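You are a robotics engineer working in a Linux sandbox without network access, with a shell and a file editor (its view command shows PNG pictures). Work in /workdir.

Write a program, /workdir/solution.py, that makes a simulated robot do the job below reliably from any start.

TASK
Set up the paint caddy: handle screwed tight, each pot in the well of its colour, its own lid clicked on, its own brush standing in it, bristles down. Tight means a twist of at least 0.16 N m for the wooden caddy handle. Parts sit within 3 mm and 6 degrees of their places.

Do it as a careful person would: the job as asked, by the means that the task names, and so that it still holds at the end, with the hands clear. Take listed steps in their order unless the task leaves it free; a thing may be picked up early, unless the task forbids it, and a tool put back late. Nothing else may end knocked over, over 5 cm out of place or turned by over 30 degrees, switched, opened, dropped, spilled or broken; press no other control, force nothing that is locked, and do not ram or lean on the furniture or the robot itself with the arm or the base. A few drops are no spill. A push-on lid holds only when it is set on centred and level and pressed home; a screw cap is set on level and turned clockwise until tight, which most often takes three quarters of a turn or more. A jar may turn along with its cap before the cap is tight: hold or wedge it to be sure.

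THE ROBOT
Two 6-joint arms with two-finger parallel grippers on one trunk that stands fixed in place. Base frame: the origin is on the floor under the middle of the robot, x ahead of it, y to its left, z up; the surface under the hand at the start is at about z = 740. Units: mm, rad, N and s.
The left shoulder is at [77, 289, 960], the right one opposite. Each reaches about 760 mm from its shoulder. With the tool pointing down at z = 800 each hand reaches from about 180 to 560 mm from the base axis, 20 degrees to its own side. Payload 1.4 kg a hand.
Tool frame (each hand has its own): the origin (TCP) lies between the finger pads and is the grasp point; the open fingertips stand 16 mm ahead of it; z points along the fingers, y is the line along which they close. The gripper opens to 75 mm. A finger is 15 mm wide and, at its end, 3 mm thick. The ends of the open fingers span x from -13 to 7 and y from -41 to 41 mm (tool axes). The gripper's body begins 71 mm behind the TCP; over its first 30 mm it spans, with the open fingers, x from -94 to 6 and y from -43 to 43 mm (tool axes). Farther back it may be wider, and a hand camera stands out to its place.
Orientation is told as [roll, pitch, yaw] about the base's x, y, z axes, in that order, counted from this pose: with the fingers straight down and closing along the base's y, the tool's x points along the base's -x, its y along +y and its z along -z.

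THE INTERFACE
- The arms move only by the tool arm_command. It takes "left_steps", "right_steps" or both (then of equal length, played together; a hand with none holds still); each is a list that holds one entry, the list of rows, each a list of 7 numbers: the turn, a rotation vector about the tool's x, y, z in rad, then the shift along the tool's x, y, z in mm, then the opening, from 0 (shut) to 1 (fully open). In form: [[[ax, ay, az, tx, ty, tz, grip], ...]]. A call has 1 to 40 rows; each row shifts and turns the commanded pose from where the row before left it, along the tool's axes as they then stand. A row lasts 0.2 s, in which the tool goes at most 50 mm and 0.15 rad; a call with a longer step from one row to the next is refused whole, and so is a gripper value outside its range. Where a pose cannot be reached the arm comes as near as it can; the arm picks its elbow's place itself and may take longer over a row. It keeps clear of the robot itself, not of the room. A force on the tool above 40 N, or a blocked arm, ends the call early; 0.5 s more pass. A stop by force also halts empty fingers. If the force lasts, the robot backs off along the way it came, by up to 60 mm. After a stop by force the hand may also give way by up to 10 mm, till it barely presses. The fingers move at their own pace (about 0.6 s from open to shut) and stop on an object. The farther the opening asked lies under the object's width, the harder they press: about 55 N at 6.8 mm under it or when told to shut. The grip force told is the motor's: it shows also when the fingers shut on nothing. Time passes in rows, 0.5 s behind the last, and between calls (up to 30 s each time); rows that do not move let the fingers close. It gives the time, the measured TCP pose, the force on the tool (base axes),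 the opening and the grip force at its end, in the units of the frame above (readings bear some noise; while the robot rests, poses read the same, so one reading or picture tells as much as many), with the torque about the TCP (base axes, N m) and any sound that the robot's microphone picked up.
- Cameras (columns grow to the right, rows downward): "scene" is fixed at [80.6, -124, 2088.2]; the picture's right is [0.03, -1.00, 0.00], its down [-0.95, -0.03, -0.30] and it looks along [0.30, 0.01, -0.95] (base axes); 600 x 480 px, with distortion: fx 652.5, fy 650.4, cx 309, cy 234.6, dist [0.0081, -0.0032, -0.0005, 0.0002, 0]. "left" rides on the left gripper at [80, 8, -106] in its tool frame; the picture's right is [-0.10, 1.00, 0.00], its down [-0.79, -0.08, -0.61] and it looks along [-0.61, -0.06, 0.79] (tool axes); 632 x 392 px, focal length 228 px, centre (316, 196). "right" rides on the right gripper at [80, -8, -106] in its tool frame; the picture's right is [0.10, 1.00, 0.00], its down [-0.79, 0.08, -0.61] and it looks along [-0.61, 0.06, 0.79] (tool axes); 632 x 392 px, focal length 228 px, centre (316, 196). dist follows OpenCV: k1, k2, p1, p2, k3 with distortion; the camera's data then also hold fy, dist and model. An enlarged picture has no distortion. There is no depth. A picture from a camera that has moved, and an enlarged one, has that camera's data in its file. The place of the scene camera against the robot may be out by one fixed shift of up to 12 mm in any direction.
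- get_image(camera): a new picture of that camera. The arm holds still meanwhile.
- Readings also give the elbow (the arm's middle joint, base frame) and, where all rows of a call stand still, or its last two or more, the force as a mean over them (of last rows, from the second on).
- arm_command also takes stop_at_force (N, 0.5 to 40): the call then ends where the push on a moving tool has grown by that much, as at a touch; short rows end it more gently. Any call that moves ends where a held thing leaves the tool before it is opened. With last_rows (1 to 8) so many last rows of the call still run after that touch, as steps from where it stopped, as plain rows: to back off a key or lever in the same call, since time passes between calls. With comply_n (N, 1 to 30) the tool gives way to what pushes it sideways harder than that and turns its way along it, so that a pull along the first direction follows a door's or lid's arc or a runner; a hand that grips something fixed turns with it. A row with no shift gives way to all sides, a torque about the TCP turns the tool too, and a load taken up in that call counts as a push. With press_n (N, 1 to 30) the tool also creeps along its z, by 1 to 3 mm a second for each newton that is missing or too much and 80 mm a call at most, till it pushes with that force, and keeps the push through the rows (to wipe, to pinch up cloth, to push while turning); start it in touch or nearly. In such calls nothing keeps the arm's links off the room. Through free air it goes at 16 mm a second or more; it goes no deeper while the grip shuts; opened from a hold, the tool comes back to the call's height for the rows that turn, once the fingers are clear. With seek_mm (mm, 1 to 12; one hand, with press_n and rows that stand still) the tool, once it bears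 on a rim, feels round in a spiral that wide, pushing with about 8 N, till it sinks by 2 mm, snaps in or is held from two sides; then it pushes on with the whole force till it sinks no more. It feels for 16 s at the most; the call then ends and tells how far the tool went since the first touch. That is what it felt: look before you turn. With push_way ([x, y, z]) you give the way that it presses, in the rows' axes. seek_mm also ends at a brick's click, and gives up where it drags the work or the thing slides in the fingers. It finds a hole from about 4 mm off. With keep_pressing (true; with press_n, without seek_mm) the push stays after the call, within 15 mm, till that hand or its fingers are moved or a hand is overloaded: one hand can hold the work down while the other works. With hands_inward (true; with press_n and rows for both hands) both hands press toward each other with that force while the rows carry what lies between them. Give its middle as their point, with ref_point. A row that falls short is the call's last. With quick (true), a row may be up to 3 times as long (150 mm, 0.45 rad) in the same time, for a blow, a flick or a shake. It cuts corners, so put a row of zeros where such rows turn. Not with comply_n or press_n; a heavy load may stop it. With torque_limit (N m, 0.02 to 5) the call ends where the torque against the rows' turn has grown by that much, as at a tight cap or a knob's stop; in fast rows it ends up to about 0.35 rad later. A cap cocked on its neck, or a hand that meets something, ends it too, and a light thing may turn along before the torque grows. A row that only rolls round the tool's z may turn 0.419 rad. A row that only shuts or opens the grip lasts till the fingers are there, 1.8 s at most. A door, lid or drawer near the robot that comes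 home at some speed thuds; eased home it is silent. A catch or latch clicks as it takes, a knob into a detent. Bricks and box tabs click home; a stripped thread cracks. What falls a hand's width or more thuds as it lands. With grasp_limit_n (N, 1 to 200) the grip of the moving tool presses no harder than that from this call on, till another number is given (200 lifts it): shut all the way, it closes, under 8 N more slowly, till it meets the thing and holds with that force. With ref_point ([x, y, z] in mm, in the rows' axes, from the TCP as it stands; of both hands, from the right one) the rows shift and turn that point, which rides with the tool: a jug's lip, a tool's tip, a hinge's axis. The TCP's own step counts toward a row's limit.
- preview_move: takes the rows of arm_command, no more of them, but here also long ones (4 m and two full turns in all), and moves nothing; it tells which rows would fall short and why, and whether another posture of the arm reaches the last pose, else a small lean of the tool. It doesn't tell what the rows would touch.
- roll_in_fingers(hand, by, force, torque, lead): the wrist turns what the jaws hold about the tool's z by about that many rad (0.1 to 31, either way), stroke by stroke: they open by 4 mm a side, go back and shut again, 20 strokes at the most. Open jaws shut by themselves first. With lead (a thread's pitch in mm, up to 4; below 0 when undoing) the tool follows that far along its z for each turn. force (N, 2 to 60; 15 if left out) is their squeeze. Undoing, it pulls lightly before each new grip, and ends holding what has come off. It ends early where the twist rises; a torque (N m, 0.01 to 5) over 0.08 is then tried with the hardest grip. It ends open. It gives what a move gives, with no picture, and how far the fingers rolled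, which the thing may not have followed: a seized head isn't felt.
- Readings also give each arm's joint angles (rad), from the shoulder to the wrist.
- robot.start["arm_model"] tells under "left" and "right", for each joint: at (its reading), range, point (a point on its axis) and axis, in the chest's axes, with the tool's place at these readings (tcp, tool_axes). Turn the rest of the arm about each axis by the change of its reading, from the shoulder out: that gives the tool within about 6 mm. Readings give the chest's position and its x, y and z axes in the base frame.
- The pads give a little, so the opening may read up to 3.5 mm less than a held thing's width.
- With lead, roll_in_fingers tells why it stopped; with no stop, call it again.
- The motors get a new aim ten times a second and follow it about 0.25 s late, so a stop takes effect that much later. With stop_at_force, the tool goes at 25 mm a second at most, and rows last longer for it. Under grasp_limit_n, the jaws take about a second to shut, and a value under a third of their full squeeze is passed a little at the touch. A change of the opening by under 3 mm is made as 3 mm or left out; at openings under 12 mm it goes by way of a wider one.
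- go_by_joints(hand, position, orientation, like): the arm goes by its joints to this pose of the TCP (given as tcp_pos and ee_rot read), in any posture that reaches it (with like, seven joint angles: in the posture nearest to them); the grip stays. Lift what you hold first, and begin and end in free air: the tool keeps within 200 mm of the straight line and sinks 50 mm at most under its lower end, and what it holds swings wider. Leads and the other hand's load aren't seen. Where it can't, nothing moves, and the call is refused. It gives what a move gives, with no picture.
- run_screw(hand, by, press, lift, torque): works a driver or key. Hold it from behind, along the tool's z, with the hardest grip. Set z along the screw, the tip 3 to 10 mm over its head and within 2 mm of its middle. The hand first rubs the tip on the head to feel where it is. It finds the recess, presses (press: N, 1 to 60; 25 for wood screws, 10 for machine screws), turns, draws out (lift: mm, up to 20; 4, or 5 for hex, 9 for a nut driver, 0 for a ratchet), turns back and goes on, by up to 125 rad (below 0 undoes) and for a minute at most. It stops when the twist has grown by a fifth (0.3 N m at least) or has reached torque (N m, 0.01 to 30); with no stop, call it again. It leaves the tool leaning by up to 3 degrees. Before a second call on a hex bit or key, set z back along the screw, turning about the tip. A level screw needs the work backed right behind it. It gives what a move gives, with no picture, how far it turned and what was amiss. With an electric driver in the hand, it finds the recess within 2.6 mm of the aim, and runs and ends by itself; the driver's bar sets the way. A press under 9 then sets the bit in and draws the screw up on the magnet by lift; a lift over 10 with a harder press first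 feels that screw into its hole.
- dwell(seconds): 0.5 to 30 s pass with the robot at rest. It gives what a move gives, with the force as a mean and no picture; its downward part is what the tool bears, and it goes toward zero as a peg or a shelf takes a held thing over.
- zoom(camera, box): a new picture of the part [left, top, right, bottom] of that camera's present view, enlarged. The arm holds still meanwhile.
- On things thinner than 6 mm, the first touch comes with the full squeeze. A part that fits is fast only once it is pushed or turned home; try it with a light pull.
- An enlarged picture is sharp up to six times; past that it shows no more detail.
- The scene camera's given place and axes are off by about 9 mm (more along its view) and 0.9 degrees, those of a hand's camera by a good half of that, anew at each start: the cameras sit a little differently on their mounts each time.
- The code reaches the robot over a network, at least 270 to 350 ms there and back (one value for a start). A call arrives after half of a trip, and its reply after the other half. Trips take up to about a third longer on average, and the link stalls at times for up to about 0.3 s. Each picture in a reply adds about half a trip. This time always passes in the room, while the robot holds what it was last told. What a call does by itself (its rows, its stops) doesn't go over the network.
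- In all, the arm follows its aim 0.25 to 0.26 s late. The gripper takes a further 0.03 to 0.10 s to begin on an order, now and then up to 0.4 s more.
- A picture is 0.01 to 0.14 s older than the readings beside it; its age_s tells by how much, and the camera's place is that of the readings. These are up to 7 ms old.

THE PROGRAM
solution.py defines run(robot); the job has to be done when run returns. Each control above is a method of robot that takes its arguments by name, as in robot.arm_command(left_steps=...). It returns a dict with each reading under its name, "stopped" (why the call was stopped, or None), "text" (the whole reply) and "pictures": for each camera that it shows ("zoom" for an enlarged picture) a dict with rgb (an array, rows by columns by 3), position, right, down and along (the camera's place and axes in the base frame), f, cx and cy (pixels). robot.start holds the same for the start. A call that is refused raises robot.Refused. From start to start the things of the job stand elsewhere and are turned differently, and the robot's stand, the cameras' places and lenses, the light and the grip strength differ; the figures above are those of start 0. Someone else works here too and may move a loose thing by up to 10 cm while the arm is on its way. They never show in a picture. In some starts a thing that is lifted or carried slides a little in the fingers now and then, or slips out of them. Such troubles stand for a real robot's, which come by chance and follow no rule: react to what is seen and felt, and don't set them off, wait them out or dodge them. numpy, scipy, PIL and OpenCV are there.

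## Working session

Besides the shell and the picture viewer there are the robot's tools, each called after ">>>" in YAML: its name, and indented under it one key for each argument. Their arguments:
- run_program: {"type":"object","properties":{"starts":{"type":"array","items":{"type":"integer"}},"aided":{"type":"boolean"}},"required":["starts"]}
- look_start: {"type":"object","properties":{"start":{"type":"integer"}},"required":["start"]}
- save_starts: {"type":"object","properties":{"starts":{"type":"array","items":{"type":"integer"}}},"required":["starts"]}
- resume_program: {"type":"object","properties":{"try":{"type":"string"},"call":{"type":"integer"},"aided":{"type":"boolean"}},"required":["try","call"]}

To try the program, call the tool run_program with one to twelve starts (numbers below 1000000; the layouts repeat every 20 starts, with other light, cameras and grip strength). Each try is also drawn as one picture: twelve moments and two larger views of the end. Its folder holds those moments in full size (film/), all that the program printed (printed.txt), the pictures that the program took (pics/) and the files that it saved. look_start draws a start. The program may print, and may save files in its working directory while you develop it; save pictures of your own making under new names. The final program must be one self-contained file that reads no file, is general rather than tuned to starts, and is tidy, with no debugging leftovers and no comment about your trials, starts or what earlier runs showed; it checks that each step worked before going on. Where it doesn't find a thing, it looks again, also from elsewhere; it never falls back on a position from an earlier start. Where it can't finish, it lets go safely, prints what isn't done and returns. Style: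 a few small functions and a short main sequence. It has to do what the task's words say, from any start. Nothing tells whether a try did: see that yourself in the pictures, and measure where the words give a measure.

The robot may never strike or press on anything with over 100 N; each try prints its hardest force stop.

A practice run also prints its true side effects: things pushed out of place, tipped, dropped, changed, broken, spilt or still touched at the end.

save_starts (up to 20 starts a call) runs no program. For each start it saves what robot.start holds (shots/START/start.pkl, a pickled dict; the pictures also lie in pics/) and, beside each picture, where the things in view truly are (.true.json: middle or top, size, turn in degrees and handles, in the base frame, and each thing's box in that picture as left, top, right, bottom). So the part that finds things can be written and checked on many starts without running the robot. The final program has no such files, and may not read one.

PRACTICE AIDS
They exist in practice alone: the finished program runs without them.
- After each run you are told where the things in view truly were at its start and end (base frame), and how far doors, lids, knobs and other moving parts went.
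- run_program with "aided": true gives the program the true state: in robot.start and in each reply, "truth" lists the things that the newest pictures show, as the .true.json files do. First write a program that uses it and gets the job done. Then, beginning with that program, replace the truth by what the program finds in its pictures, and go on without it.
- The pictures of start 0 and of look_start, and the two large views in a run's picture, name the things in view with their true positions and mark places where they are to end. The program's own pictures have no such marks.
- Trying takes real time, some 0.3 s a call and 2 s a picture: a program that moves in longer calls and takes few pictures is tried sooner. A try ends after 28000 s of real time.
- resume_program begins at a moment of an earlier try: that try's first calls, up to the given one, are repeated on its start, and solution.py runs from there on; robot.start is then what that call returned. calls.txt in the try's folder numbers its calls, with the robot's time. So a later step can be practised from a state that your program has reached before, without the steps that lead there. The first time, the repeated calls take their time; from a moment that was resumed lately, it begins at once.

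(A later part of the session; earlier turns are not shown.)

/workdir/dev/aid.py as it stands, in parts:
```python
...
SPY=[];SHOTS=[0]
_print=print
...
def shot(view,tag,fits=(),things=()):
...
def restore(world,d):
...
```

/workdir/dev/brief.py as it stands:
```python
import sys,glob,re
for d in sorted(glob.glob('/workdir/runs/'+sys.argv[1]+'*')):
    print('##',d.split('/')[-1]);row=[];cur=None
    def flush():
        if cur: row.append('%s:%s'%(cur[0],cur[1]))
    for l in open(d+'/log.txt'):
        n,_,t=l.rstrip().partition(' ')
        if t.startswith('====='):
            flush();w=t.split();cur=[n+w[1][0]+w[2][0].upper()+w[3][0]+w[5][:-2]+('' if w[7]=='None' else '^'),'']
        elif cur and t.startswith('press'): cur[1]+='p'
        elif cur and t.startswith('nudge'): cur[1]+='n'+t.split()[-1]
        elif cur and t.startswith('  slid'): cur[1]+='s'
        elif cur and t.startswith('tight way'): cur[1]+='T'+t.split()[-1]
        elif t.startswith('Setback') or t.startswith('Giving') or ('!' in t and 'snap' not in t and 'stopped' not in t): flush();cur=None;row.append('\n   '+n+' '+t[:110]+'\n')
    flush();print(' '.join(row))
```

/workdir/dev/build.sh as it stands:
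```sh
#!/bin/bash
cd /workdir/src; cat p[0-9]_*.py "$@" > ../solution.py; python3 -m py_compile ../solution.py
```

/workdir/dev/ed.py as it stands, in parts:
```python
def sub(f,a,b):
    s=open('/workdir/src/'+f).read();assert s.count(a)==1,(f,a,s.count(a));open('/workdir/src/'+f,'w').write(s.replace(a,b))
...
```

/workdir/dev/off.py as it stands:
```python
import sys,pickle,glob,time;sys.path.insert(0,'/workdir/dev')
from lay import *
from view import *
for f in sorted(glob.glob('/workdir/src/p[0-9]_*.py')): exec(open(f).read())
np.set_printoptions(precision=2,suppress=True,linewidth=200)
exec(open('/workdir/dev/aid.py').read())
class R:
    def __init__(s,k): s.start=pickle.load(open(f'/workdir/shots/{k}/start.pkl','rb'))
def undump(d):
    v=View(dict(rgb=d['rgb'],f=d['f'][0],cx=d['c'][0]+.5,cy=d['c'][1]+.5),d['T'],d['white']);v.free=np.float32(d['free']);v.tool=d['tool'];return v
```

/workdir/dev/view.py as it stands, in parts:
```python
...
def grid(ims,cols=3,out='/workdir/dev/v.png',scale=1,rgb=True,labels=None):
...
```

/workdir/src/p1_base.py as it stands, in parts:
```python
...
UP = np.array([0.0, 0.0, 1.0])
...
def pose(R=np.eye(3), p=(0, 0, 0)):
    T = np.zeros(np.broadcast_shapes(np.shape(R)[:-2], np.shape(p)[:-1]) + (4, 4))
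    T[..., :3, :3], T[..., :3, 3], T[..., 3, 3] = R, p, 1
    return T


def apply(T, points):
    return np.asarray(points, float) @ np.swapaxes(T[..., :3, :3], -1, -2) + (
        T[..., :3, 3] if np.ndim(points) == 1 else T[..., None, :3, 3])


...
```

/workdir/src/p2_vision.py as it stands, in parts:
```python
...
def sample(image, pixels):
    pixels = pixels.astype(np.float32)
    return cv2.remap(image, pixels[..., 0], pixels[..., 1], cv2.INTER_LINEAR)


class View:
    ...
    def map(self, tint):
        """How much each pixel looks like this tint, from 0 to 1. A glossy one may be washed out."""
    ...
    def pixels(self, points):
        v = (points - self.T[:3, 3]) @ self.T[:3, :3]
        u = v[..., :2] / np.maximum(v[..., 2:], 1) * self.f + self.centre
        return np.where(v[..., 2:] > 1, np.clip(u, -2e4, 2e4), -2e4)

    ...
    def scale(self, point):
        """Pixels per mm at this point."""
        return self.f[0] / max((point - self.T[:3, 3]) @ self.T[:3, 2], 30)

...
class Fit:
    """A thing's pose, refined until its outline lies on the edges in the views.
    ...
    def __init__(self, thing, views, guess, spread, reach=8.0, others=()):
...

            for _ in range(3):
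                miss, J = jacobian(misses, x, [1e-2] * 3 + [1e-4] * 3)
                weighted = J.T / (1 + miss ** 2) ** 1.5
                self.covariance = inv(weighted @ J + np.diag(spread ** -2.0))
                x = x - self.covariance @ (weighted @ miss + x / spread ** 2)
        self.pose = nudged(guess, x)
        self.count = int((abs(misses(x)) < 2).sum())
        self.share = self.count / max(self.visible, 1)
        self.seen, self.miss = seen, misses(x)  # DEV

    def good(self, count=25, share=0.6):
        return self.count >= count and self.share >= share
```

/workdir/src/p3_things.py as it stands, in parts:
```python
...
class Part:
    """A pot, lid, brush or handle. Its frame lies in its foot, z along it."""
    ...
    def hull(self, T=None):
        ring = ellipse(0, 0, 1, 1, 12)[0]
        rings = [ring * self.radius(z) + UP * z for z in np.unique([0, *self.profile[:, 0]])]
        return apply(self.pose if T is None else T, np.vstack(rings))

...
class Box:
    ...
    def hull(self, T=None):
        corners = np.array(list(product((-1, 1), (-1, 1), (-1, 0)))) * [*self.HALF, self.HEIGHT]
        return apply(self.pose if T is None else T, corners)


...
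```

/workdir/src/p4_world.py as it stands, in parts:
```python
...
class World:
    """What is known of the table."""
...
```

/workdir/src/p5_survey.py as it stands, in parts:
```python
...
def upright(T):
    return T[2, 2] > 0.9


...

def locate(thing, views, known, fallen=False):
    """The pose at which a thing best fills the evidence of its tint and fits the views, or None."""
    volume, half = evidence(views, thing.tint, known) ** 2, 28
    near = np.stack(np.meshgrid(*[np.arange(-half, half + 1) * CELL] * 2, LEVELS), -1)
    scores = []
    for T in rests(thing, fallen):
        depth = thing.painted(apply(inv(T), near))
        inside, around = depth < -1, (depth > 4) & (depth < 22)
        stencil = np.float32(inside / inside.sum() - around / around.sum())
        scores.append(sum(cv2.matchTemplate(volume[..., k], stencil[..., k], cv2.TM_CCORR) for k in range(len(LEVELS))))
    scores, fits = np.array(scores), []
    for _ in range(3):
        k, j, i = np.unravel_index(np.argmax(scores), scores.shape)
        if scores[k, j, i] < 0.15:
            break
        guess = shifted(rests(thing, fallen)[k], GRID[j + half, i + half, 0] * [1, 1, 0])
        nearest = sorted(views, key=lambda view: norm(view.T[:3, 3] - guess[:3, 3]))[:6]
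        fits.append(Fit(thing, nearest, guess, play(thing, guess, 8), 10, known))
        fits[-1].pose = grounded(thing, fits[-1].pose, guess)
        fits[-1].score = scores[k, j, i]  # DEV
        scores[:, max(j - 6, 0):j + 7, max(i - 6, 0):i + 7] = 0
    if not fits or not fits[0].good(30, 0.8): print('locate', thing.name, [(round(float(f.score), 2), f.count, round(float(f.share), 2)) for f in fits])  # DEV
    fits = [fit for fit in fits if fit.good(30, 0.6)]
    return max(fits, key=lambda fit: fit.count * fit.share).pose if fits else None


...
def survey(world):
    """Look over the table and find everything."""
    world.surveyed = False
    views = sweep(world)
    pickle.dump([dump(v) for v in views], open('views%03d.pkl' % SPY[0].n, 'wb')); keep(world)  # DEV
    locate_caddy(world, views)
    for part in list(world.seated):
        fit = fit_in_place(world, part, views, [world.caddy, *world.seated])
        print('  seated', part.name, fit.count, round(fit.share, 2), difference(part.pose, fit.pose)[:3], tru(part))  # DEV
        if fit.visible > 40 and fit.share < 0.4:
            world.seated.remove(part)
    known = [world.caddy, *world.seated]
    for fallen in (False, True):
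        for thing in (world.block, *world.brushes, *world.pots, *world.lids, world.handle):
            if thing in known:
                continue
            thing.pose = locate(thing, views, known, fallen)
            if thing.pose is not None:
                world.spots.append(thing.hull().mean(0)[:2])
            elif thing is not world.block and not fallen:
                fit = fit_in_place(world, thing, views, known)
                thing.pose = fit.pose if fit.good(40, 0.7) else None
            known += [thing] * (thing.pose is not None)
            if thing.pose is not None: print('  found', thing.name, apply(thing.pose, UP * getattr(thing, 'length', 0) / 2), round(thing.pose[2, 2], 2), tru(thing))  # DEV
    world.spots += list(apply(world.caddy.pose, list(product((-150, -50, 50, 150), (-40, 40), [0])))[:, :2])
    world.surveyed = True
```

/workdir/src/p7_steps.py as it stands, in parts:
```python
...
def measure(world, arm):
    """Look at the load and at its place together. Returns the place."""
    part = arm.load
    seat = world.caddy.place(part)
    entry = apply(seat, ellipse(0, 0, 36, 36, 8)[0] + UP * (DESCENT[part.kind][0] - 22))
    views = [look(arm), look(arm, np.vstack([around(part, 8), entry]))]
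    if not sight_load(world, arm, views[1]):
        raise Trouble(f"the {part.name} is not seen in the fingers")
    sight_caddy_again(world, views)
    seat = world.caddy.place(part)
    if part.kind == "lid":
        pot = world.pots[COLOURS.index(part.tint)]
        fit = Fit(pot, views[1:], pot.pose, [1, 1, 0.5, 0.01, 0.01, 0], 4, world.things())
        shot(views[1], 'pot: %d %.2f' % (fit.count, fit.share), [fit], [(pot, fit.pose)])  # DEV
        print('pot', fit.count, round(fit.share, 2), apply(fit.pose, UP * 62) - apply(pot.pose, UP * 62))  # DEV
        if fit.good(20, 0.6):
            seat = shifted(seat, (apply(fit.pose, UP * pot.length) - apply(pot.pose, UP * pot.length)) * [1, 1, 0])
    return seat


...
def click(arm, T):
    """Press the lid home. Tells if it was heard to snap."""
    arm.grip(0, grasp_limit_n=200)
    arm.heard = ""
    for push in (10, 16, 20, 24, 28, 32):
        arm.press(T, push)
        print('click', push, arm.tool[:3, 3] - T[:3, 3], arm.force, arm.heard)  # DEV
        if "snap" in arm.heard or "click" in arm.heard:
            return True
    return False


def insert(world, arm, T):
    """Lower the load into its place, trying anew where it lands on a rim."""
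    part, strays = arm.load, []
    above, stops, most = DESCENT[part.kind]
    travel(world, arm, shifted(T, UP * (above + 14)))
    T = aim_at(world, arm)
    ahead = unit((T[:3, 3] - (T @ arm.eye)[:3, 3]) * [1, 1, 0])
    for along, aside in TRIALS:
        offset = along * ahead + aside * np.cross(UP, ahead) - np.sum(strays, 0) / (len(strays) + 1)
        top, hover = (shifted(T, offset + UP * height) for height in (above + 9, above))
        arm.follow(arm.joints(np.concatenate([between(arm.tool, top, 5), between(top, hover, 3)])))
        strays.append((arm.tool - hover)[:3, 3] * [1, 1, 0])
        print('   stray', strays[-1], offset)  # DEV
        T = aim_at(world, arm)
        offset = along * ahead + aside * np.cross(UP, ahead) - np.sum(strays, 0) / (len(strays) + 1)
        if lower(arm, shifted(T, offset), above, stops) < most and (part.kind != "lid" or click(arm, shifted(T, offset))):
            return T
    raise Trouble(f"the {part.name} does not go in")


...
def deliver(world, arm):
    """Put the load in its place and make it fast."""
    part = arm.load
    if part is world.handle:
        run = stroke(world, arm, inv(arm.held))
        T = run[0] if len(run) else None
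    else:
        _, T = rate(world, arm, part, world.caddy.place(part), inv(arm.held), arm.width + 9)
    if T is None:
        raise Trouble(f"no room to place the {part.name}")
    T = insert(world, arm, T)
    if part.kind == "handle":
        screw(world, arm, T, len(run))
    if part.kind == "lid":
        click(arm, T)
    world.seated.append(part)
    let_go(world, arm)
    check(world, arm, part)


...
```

```bash
cd /workdir && python3 dev/brief.py 029; grep -n "click\|STOP\|!" runs/029_start55/log.txt | head -60
```

```text
## 029_start51
#97bHr25^: #115bHl15:ppn0.26n0.23n0.51 #345rPl8:p 
   #368 Setback: the yellow pot is not to be seen
 
   #416 Setback: the yellow pot is not to be seen
 
   #460 Setback: the yellow pot is not to be seen
 #504yPl0:p #527gPr45:p #552bPl23:p #577rLr45:ppp 
   #610 Setback: the right arm was stopped: stopped in row 6 (right hand): the arm was blocked; the commanded pose is 
 #666rLr45:ppppp 
   #706 Setback: the right arm was stopped: stopped in row 6 (right hand): the arm was blocked; the commanded pose is 
 
   #716 Setback: the red lid is not where it was
 
   #765 Setback: the red pot is not to be seen
 
   #809 Setback: the red pot is not to be seen
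 
   #853 Setback: the red pot is not to be seen
 
   #897 Setback: the red pot is not to be seen

## 029_start55
#97bHl38^:s #116bHl15:ppppppppppppn0.6 #384rPl0:p #407yPl0:p #430gPl0:p #453bPl15:p #476rLl15:p #510yLl15:T0.7p #545gLl15:sppsp #588bLl7:pp 
   #620 Setback: the left arm was stopped: stopped in row 6 (left hand): the arm was blocked; the commanded pose is no
 
   #630 Setback: the blue lid is not where it was
 #678bPl8: 
   #680 Setback: the blue pot is not where it was
 #728bPl8: 
   #730 Setback: the blue pot is not where it was
 #778bPl8: 
   #780 Setback: the blue pot is not where it was
 #828bPl8: 
   #830 Setback: the blue pot is not where it was
 #878bPl8: 
   #880 Setback: the blue pot is not where it was
 #928bPl8: 
   #930 Setback: the blue pot is not where it was
 #978bPl8: 
   #980 Setback: the blue pot is not where it was
 #1028bPl8: 
   #1030 Setback: the blue pot is not where it was

## 029_start60
#97bLl38^: #115bHl45^: #133bHr30:pppn0.56 #365rPl23:p #390yPl38:p #413gPl60:T3.5p #436bPr52:p #462rLr45:sp 
   #482 Setback: the right arm was stopped: stopped in row 6 (right hand): the arm was blocked; the commanded pose is 
 
   #492 Setback: the red lid is not where it was
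 #540rPl30: 
   #542 Setback: the red pot is not where it was
 #591rPl30: 
   #593 Setback: the red pot is not where it was
 #642rPl30: 
   #644 Setback: the red pot is not where it was
 #693rPl30: 
   #695 Setback: the red pot is not where it was
 #744rPl30: 
   #746 Setback: the red pot is not where it was
 #795rPl30: 
   #797 Setback: the red pot is not where it was
 #846rPl30: 
   #848 Setback: the red pot is not where it was
 #897rPl30: 
   #899 Setback: the red pot is not where it was

## 029_start66
#99bHr28^: #117bHr52:ssspn0.27n0.55 #340rPl15^: #360rPr38:p #385yPl15^:s #405yPr60:T1.3T7.5p #430gPl23^:ss #450gPr52:p #475bPr45:p #498rLl45^: #518rLr38:sp 
   #540 Setback: the right arm was stopped: stopped in row 6 (right hand): the arm was blocked; the commanded pose is 
 #596rLr38:sp 
   #616 Setback: the right arm was stopped: stopped in row 6 (right hand): the arm was blocked; the commanded pose is 
 
   #626 Setback: the red lid is not where it was
 #674rPr38: 
   #676 Setback: the red pot is not where it was
 #724rPr38: 
   #726 Setback: the red pot is not where it was
 #774rPr38: 
   #776 Setback: the red pot is not where it was
 #824rPr38: 
   #826 Setback: the red pot is not where it was
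 #874rPr38: 
   #876 Setback: the red pot is not where it was
 #924rPr38: 
   #926 Setback: the red pot is not where it was
 #974rPr38: 
   #976 Setback: the red pot is not where it was

## 029_start68
#99bHr23^: #117bHr23:ppn0.28n0.25n0.43 
   #344 Setback: the red pot is not to be seen
 
   #392 Setback: the red pot is not to be seen
 
   #436 Setback: the red pot is not to be seen
 
   #480 Setback: the red pot is not to be seen
 
   #524 Setback: the red pot is not to be seen
 
   #568 Setback: the red pot is not to be seen
 
   #612 Setback: the red pot is not to be seen
 
   #656 Setback: the red pot is not to be seen
 
   #700 Setback: the red pot is not to be seen
 
   #744 Setback: the red pot is not to be seen

## 029_start69
#97bHr15^: 
   #105 Setback: the right arm was stopped: stopped in row 8 (right hand): the held thing left the tool; the commanded
 
   #115 Setback: the brown handle is not where it was
 #163bHr25^:s 
   #175    ! right hand out of reach, approached as far as the arm can: row 5 (row 5: the arm would meet the robot's b
 #181bHr15^: 
   #188 Setback: the fingers did not get around the brown handle
 
   #191    ! right hand out of reach, approached as far as the arm can: row 1 (row 1: joint 4 at its end (1 is at the 
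 
   #203    ! left hand out of reach, approached as far as the arm can: row 7 (row 7: the arm would meet the other arm;
 
   #209    ! left hand out of reach, approached as far as the arm can: row 1 (row 1: joint 4 at its end (1 is at the s
 
   #211    ! left hand out of reach, approached as far as the arm can: row 2 (row 2: joint 4 at its end (1 is at the s
 
   #213    ! left hand out of reach, approached as far as the arm can: row 1 (row 1: joint 4 at its end (1 is at the s
 #236bHr15^: #256bHl23:pn0.31 #464rPl0: 
   #474    ! heard: thud
 
   #474 Setback: the left arm was stopped: stopped in row 8 (left hand): the held thing left the tool; the commanded p
 #522rPl14^: 
   #532 Setback: the left arm was stopped: stopped in row 19 (left hand): the held thing left the tool; the commanded 
 #580rPl0:p #603yPl30:p #626gPl60:p #649bPl38:p #672rLl23:p #704yLl30:p 
   #731 Setback: the left arm was stopped: stopped in row 3 (left hand): the arm was blocked; the commanded pose is no
 
   #741 Setback: the yellow lid is not where it was
 
   #789 Setback: the yellow pot is not to be seen
 
   #833 Setback: the yellow pot is not to be seen
 
   #877 Setback: the yellow pot is not to be seen

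225:#495 click 10 [-0.3  0.3  0.1] [-1.3  0.5  8.4] 
226:#496 click 16 [-0.2  0.2 -1.1] [-1.7  0.2 15.3] 
227:#497 click 20 [-1.7  0.3 -1.9] [ 0.4  0.3 17.5] 
228:#498    ! heard: snap
229:#498 click 24 [-0.5  0.2 -3. ] [-2.   0.9 23.8] heard: snap
230:#500 click 10 [ 0.   0.2 -1.7] [1.  0.1 9.8] 
231:#501 click 16 [ 0.2  0.2 -1.9] [-2.   0.6 15.4] 
232:#502 click 20 [-0.8  0.  -2.8] [ 0.1  0.4 17.2] 
233:#503 click 24 [-0.1 -0.2 -3. ] [-2.4  1.2 24.6] 
234:#504 click 28 [-4.  -0.3 -5.1] [ 0.4  0.8 24.7] 
235:#505 click 32 [-4.6  0.5 -8.5] [-1.6  0.1 29.3] 
255:#530 click 10 [ 0.2 -0.1 -0.2] [ 1.6 -0.2  7.3] 
256:#531 click 16 [ 0.1  0.4 -1.8] [-1.9  0.3 15.4] 
257:#532 click 20 [-0.8  0.6 -2.8] [ 1.  -0.2 17.9] 
258:#533    ! heard: snap
259:#533 click 24 [ 0.5  0.3 -3.8] [-1.7  0.7 23.4] heard: snap
260:#535 click 10 [ 0.2  0.1 -2.8] [ 0.8 -0.3 10. ] 
261:#536 click 16 [ 0.8 -0.4 -2.9] [-1.9  0.9 15.7] 
262:#537 click 20 [-0.3 -0.2 -3.8] [ 1.   0.1 18.2] 
263:#538 click 24 [-0.1 -0.2 -4.4] [-1.8  0.7 25.3] 
264:#539 click 28 [-3.1  0.3 -5.9] [ 0.4  0.5 24.5] 
265:#540 click 32 [-3.5  0.1 -9.7] [-1.3  0.9 30.6] 
297:#574 click 10 [-1.4  0.4 -0.4] [ 1.2 -0.   8.6] 
298:#575 click 16 [-1.   0.  -1.2] [-1.9  1.1 16.1] 
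299:#576    ! heard: snap
300:#576 click 20 [-0.8 -0.9 -2.9] [-2.2  1.7 20.5] heard: snap
301:#578 click 10 [-0.2  0.1 -1.7] [ 1.  -1.1 10. ] 
302:#579 click 16 [-0.   0.  -2.3] [-1.4  0.6 15.7] 
303:#580 click 20 [ 0.1  0.  -3.1] [-2.   1.2 19.9] 
304:#581 click 24 [-1.9  1.1 -4.9] [ 1.1 -0.1 21. ] 
305:#582 click 28 [-3.2  2.1 -9.3] [-1.5  1.1 27.2] 
306:#583 click 32 [ -5.    3.  -10.5] [ 0.1 -0.1 28.8] 
330:#612 click 10 [-0.7  0.4 -1.5] [-0.4 -2.4 15. ] 
331:#613    ! heard: snap
332:#613 click 16 [-0.8  0.5 -3.1] [-0.8 -1.5 19.9] heard: snap
333:#615 click 10 [-1.5 -1.5 -3. ] [-1.2  0.3 13.3] 
334:#616 click 16 [-0.1  0.1 -3.3] [-1.5  0.7 16.5] 
335:#617 click 20 [-1.4  1.4 -4.3] [ 0.7 -1.7 18.8] 
336:#618 click 24 [-1.6  1.5 -5.8] [-0.9  0.6 25.4] 
337:#619 click 28 [-3.2  2.6 -7.2] [-0.1 -1.1 25.5] 
338:#620    STOPPED stopped in row 6 (left hand): the arm was blocked; the commanded pose is now the measured one
```

```bash
cd /workdir && cat > /tmp/e.py <<'E'
exec(open('/workdir/dev/ed.py').read())
sub('p7_steps.py','''    if part.kind == "lid":
        click(arm, T)
    world.seated''','''    world.seated''')
E
cat dev/ed.py; python3 /tmp/e.py; ls runs/029_start68 | grep -v "^d" | head -40; grep -n "locate\|found" runs/029_start68/log.txt | head -24;  grep -n "locate" runs/029_start51/log.txt | head -14
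```

```text
def sub(f,a,b):
    s=open('/workdir/src/'+f).read();assert s.count(a)==1,(f,a,s.count(a));open('/workdir/src/'+f,'w').write(s.replace(a,b))
def rep(f,start,end,new):
    s=open('/workdir/src/'+f).read();a=s.index(start);b=s.index(end,a+1) if end else len(s);open('/workdir/src/'+f,'w').write(s[:a]+new+s[b:])
calls.txt
film
film.png
log.txt
pics
printed.txt
replies.txt
solution.py
views099.pkl
views392.pkl
views436.pkl
views480.pkl
views524.pkl
views568.pkl
views612.pkl
views656.pkl
views700.pkl
views744.pkl
w099.pkl
w117.pkl
w344.pkl
w392.pkl
w436.pkl
w480.pkl
w524.pkl
w568.pkl
w612.pkl
w656.pkl
w700.pkl
w744.pkl
4:#99 locate brush block [(0.55, 310, 0.77), (0.43, 195, 0.52), (0.43, 204, 0.48)]
5:#99   found brush block [ 474.  -317.1  788. ] 1.0 ([460.0, -315.0, 764.0], -90.0, 0)
6:#99 locate red brush [(0.25, 30, 0.1), (0.25, 41, 0.34), (0.22, 14, 0.12)]
7:#99   found yellow brush [ 474.6 -340.6  822.2] 1.0 ([460.0, -338.0, 822.0], -90.0, 0)
8:#99   found green brush [ 473.9 -386.8  822.2] 1.0 ([460.0, -384.0, 822.0], -90.0, 0)
9:#99   found blue brush [ 474.6 -248.2  822.2] 1.0 ([460.0, -246.0, 822.0], -90.0, 0)
10:#99 locate red pot [(0.73, 23, 1.0), (0.59, 181, 0.41), (0.21, 4, 0.16)]
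11:#99   found yellow pot [566.7 186.2 771. ] 1.0 ([553.0, 188.0, 771.0], -124.0, 0)
12:#99   found green pot [650.4 218.1 771. ] 1.0 ([637.0, 220.0, 771.0], -46.0, 0)
13:#99   found blue pot [526.7 376.9 771. ] 1.0 ([512.0, 378.0, 771.0], 95.0, 0)
14:#99   found red lid [411.  107.5 751. ] 1.0 ([397.0, 109.0, 751.0], 151.0, 0)
15:#99   found yellow lid [510.4  83.6 751. ] 1.0 ([496.0, 85.0, 751.0], -169.0, 0)
16:#99   found green lid [293.9  40.6 751. ] 1.0 ([280.0, 42.0, 751.0], -127.0, 0)
17:#99   found blue lid [510.6  -4.3 751. ] 1.0 ([496.0, -2.0, 751.0], -20.0, 0)
18:#99   found brown handle [ 290.4 -123.2  758. ] 0.0 ([275.0, -122.0, 757.0], -98.0, 88)
19:#99 locate red brush [(0.39, 22, 0.19), (0.36, 24, 0.11), (0.34, 47, 0.17)]
20:#99 locate red pot [(0.73, 23, 1.0), (0.29, 30, 0.19), (0.26, 14, 0.14)]
100:#392 locate brush block [(0.55, 302, 0.74), (0.43, 196, 0.51), (0.42, 199, 0.46)]
101:#392   found brush block [ 474.3 -317.8  788. ] 1.0 ([460.0, -315.0, 764.0], -90.0, 0)
102:#392 locate red brush [(0.26, 42, 0.35), (0.26, 23, 0.07), (0.23, 10, 0.08)]
103:#392   found yellow brush [ 475.1 -340.9  822.2] 1.0 ([460.0, -338.0, 822.0], -90.0, 0)
104:#392   found green brush [ 474.7 -387.2  822.2] 1.0 ([460.0, -384.0, 822.0], -90.0, 0)
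105:#392   found blue brush [ 474.7 -248.4  822.2] 1.0 ([460.0, -246.0, 822.0], -90.0, 0)
106:#392 locate red pot [(0.75, 25, 1.0), (0.59, 179, 0.41), (0.22, 2, 0.07)]
4:#97 locate brush block [(0.47, 213, 0.72), (0.38, 122, 0.41), (0.34, 163, 0.44)]
11:#97 locate yellow pot [(0.7, 0, 0.0), (0.66, 117, 0.38), (0.28, 0, 0.0)]
15:#97 locate yellow lid [(0.81, 163, 0.77), (0.56, 0, 0.0), (0.21, 39, 0.17)]
20:#97 locate yellow pot [(0.7, 0, 0.0), (0.31, 8, 0.11), (0.27, 29, 0.26)]
117:#416 locate brush block [(0.47, 237, 0.77), (0.38, 142, 0.46), (0.34, 166, 0.45)]
123:#416 locate yellow pot [(0.69, 0, 0.0), (0.66, 101, 0.33), (0.27, 0, 0.0)]
130:#416 locate yellow pot [(0.69, 0, 0.0), (0.3, 8, 0.13), (0.27, 28, 0.25)]
139:#460 locate yellow pot [(0.7, 0, 0.0), (0.67, 95, 0.31), (0.28, 0, 0.0)]
146:#460 locate yellow pot [(0.7, 0, 0.0), (0.3, 8, 0.11), (0.27, 23, 0.21)]
250:#666 locate red brush [(0.58, 206, 0.77), (0.2, 86, 0.2), (0.17, 167, 0.28)]
256:#666 locate yellow lid [(0.81, 170, 0.8), (0.21, 31, 0.13), (0.17, 45, 0.15)]
313:#765 locate brush block [(0.47, 235, 0.79), (0.38, 139, 0.46), (0.34, 167, 0.45)]
319:#765 locate red pot [(0.73, 0, 0.0), (0.31, 14, 0.12), (0.3, 0, 0.0)]
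320:#765 locate red lid [(0.58, 0, 0.0), (0.19, 12, 0.15), (0.16, 0, 0.0)]
```

```bash
cd /workdir && cat dev/view.py dev/lay.py | head -60; cat > /tmp/a.py <<'E'
exec(open('/workdir/dev/off.py').read())
vs=[undump(d) for d in pickle.load(open('/workdir/runs/029_start68/views099.pkl','rb'))]
p=Part('pot','red');p.pose=pose(p=[323,277,740])
ims=[]
for v in vs[:10]:
    ims.append(shot(v,'%d'%norm(v.T[:3,3]-p.pose[:3,3]),[],[(p,p.pose)]))
grid(ims,3,rgb=False,scale=.55)
E
python3 /tmp/a.py
```

```text
import cv2,numpy as np
def grid(ims,cols=3,out='/workdir/dev/v.png',scale=1,rgb=True,labels=None):
    h=max(m.shape[0] for m in ims);w=max(m.shape[1] for m in ims)
    rows=(len(ims)+cols-1)//cols;o=np.zeros((rows*h,cols*w,3),np.uint8)
    for i,m in enumerate(ims):
        m=np.ascontiguousarray(m[:,:,::-1] if rgb else m).copy()
        if labels: cv2.putText(m,str(labels[i]),(5,22),0,.7,(0,255,255),2)
        o[i//cols*h:i//cols*h+m.shape[0],i%cols*w:i%cols*w+m.shape[1]]=m
    if scale!=1:o=cv2.resize(o,None,fx=scale,fy=scale,interpolation=cv2.INTER_AREA if scale<1 else cv2.INTER_CUBIC)
    cv2.imwrite(out,o)
import json,glob,numpy as np
def truth(s):
    tr={}
    for f in glob.glob(f'/workdir/shots/{s}/pics/*.true.json'):
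        d=json.load(open(f))
        for t in d['things']: tr[t['name']]=t
    return tr
```

View /workdir/dev/v.png

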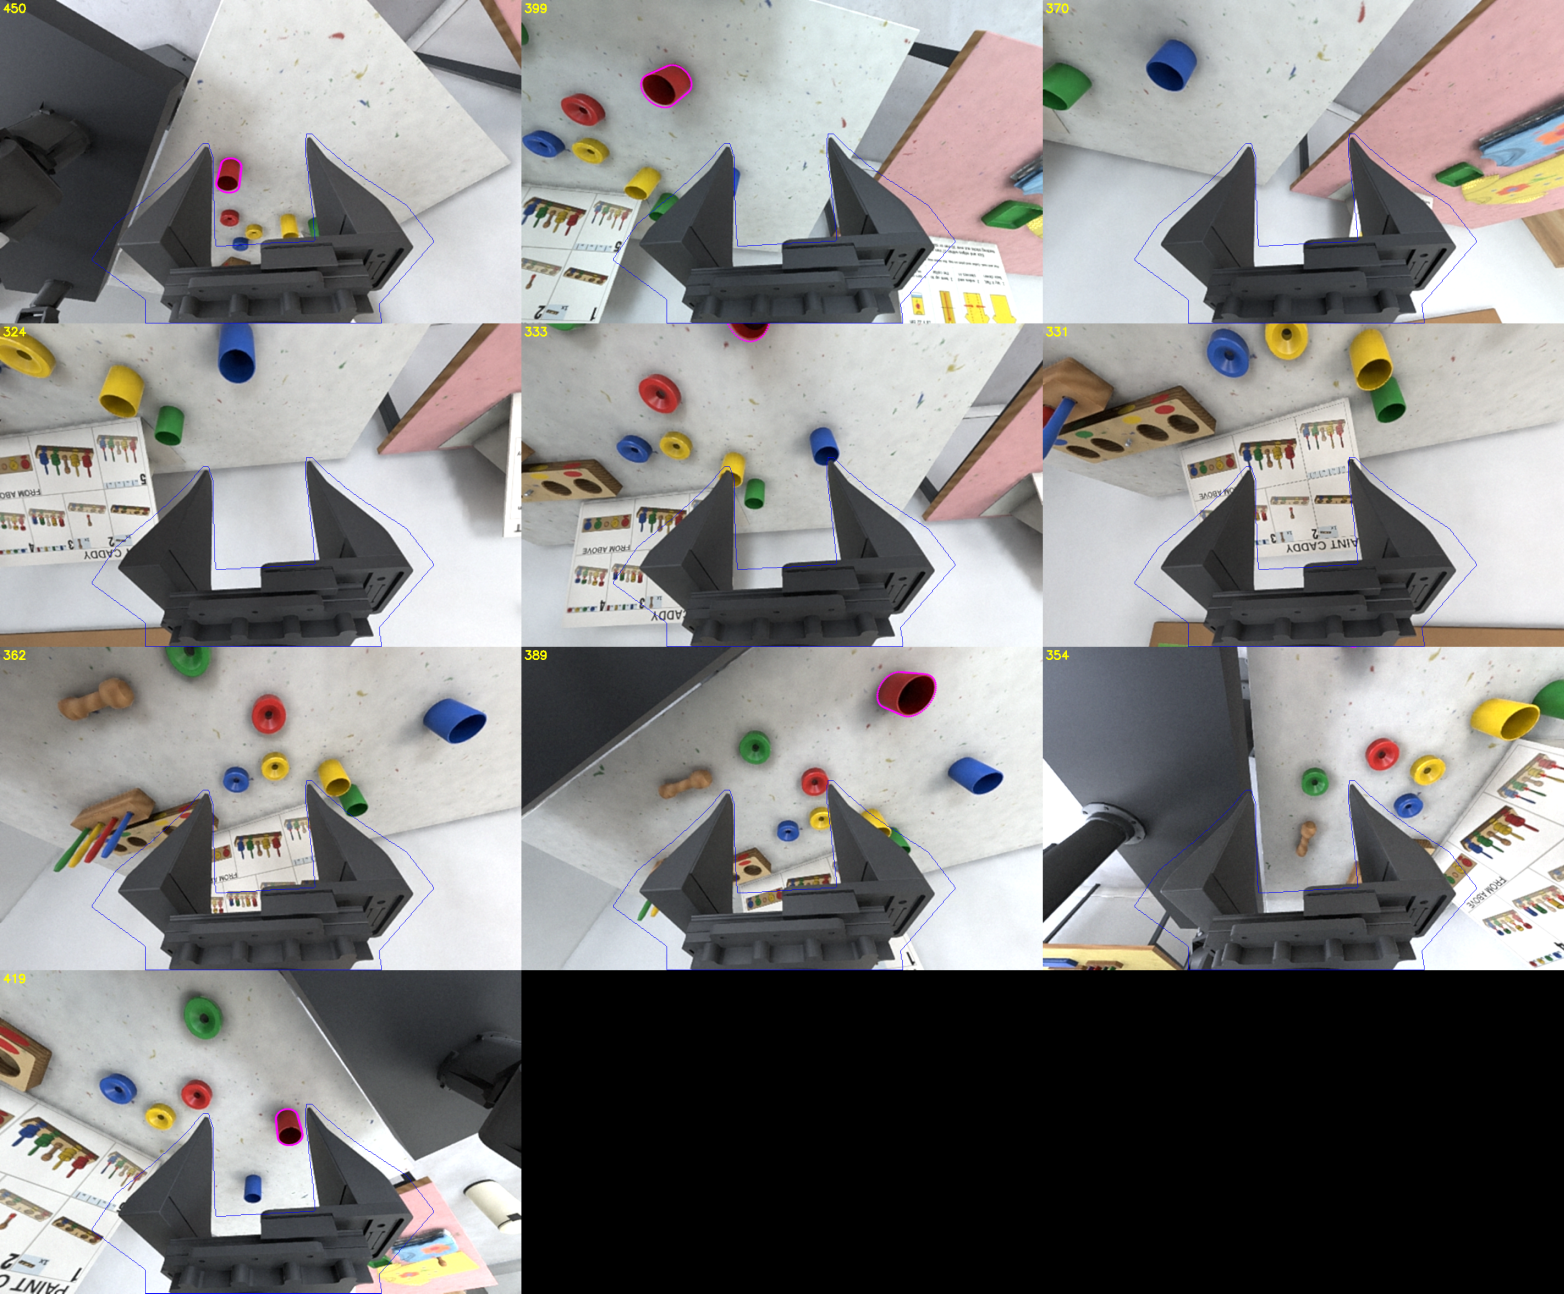

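```bash
cd /workdir && cat > /tmp/e.py <<'E'
exec(open('/workdir/dev/ed.py').read())
sub('p5_survey.py','''        nearest = sorted(views, key=lambda view: norm(view.T[:3, 3] - guess[:3, 3]))[:6]
        fits.append(Fit(thing, nearest, guess,''','''        fits.append(Fit(thing, best_views(views, thing.hull(guess)), guess,''')
sub('p5_survey.py','''def locate(thing,''','''def best_views(views, points):
    """The views that show most of these points, and largest."""
    return sorted(views, key=lambda view: -sample(view.free, view.pixels(points)[None]).mean() * view.scale(points[0]))[:5]


def locate(thing,''')
sub('p2_vision.py','''        self.share = self.count / max(self.visible, 1)''','''        self.share = self.count / max(self.visible, self.count, 1)''')
E
python3 /tmp/e.py; cat > dev/sv.py <<'E'
# offline survey on dumps: sv.py glob...
exec(open('/workdir/dev/off.py').read())
import re,os
class A: pass
def go(f):
    global sweep,keep,print
    d=os.path.dirname(f);n=int(f[-7:-4]) if f[-8]=='s' else int(f[-8:-4])
    vs=[undump(x) for x in pickle.load(open(f,'rb'))]
    ws=sorted(glob.glob(d+'/w*.pkl'),key=lambda s:int(s.split('/w')[-1][:-4]))
    w=[x for x in ws if int(x.split('/w')[-1][:-4])<n] or ws[:1]
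    world=World([A(),A()]);restore(world,w[-1]);sweep=lambda w:vs;keep=lambda w:0
    tr={}
    for l in open(d+'/log.txt'):
        m=re.match(r'#%d   found (\w+ \w+) .* \(\[(.*)\], (.*), (.*)\)'%n,l)
        if m: tr[m[1]]=np.array(eval(m[2]))
    out=[];print=lambda *a:out.append(' '.join(map(str,a)))
    t=time.time();survey(world)
    _print(d.split('/')[-1],n,'%.0fs'%(time.time()-t),'seated',len(world.seated),'missing',[p.name for p in world.parts if p.pose is None],
       'odd',[(p.name,apply(p.pose,UP*p.length/2).round(),round(p.pose[2,2],1)) for p in world.parts if p.pose is not None and p not in world.seated and (not upright(p.pose) and p.kind!='handle' or p.name in tr and norm((apply(p.pose,UP*p.length/2)-tr[p.name])[:2])>25)])
    for o in out:
        if o.startswith('locate') and 'block' not in o or V: _print('     ',o)
    return world,vs
class S: n=0;tr={}
SPY.append(S);V='-v' in sys.argv
_pd=pickle.dump;pickle.dump=lambda *a:0;os.chdir('/tmp')
if __name__=='__main__':
  for g in sys.argv[1:]:
    for f in sorted(glob.glob('/workdir/runs/'+g+'.pkl')): go(f)
E
python3 dev/sv.py '029*/views09?' '026*/views09?'
```

```text
029_start51 97 15s seated 0 missing [] odd []
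029_start55 97 14s seated 0 missing [] odd []
      locate yellow pot [(0.61, 188, 0.4), (0.58, 533, 0.95), (0.19, 82, 0.15)]
029_start60 97 14s seated 0 missing [] odd []
029_start66 99 14s seated 0 missing [] odd []
029_start68 99 17s seated 0 missing [] odd []
      locate red brush [(0.25, 28, 0.05), (0.25, 41, 0.15), (0.22, 30, 0.1)]
      locate yellow lid [(0.81, 292, 0.78), (0.26, 108, 0.29), (0.19, 55, 0.15)]
      locate red brush [(0.25, 28, 0.05), (0.22, 525, 0.95), (0.21, 75, 0.14)]
029_start69 97 15s seated 0 missing [] odd []
```

```bash
cd /workdir && cat > /tmp/e.py <<'E'
exec(open('/workdir/dev/ed.py').read())
sub('p5_survey.py','''    for _ in range(3):
        k, j, i''','''    for _ in range(5):
        k, j, i''')
sub('p5_survey.py','''        if scores[k, j, i] < 0.15:''','''        if scores[k, j, i] < 0.12 or any(fit.good(100, 0.85) for fit in fits):''')
sub('p5_survey.py','''for fallen in (False, True):''','''for fallen in (False, False, True):''')
sub('p7_steps.py','''    arm.heard = ""
    for push in (10, 16, 20, 24, 28, 32):''','''    for push in (10, 16, 20, 24, 28):''')
sub('p7_steps.py','''    part, strays = arm.load, []
''','''    part, strays, arm.heard = arm.load, [], ""
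''')
E
python3 /tmp/e.py; dev/build.sh ../dev/aid.py; grep -h -B1 "STOPPED.*blocked" runs/029*/log.txt | cut -c1-100
```

```text
#609 click 10 [-1.1 -1.9 -2.4] [1.6 1.7 8.1] 
#610    STOPPED stopped in row 6 (right hand): the arm was blocked; the commanded pose is now the me
--
#705 click 10 [-0.5 -1.  -2.1] [-2.3 -1.6 10.6] 
#706    STOPPED stopped in row 6 (right hand): the arm was blocked; the commanded pose is now the me
--
#619 click 28 [-3.2  2.6 -7.2] [-0.1 -1.1 25.5] 
#620    STOPPED stopped in row 6 (left hand): the arm was blocked; the commanded pose is now the mea
--
#481 click 10 [-2.4  0.1 -2.2] [-3.  -2.1 10.6] 
#482    STOPPED stopped in row 6 (right hand): the arm was blocked; the commanded pose is now the me
--
#539 click 10 [-1.1  0.5 -2.7] [-3.   0.6 10.3] 
#540    STOPPED stopped in row 6 (right hand): the arm was blocked; the commanded pose is now the me
--
#615 click 10 [-0.6 -0.1 -2.9] [-0.6  0.9 13. ] 
#616    STOPPED stopped in row 6 (right hand): the arm was blocked; the commanded pose is now the me
--
#730 click 28 [ -6.7   3.1 -12.6] [-3.5  3.  35. ] 
#731    STOPPED stopped in row 3 (left hand): the arm was blocked; the commanded pose is now the mea
```

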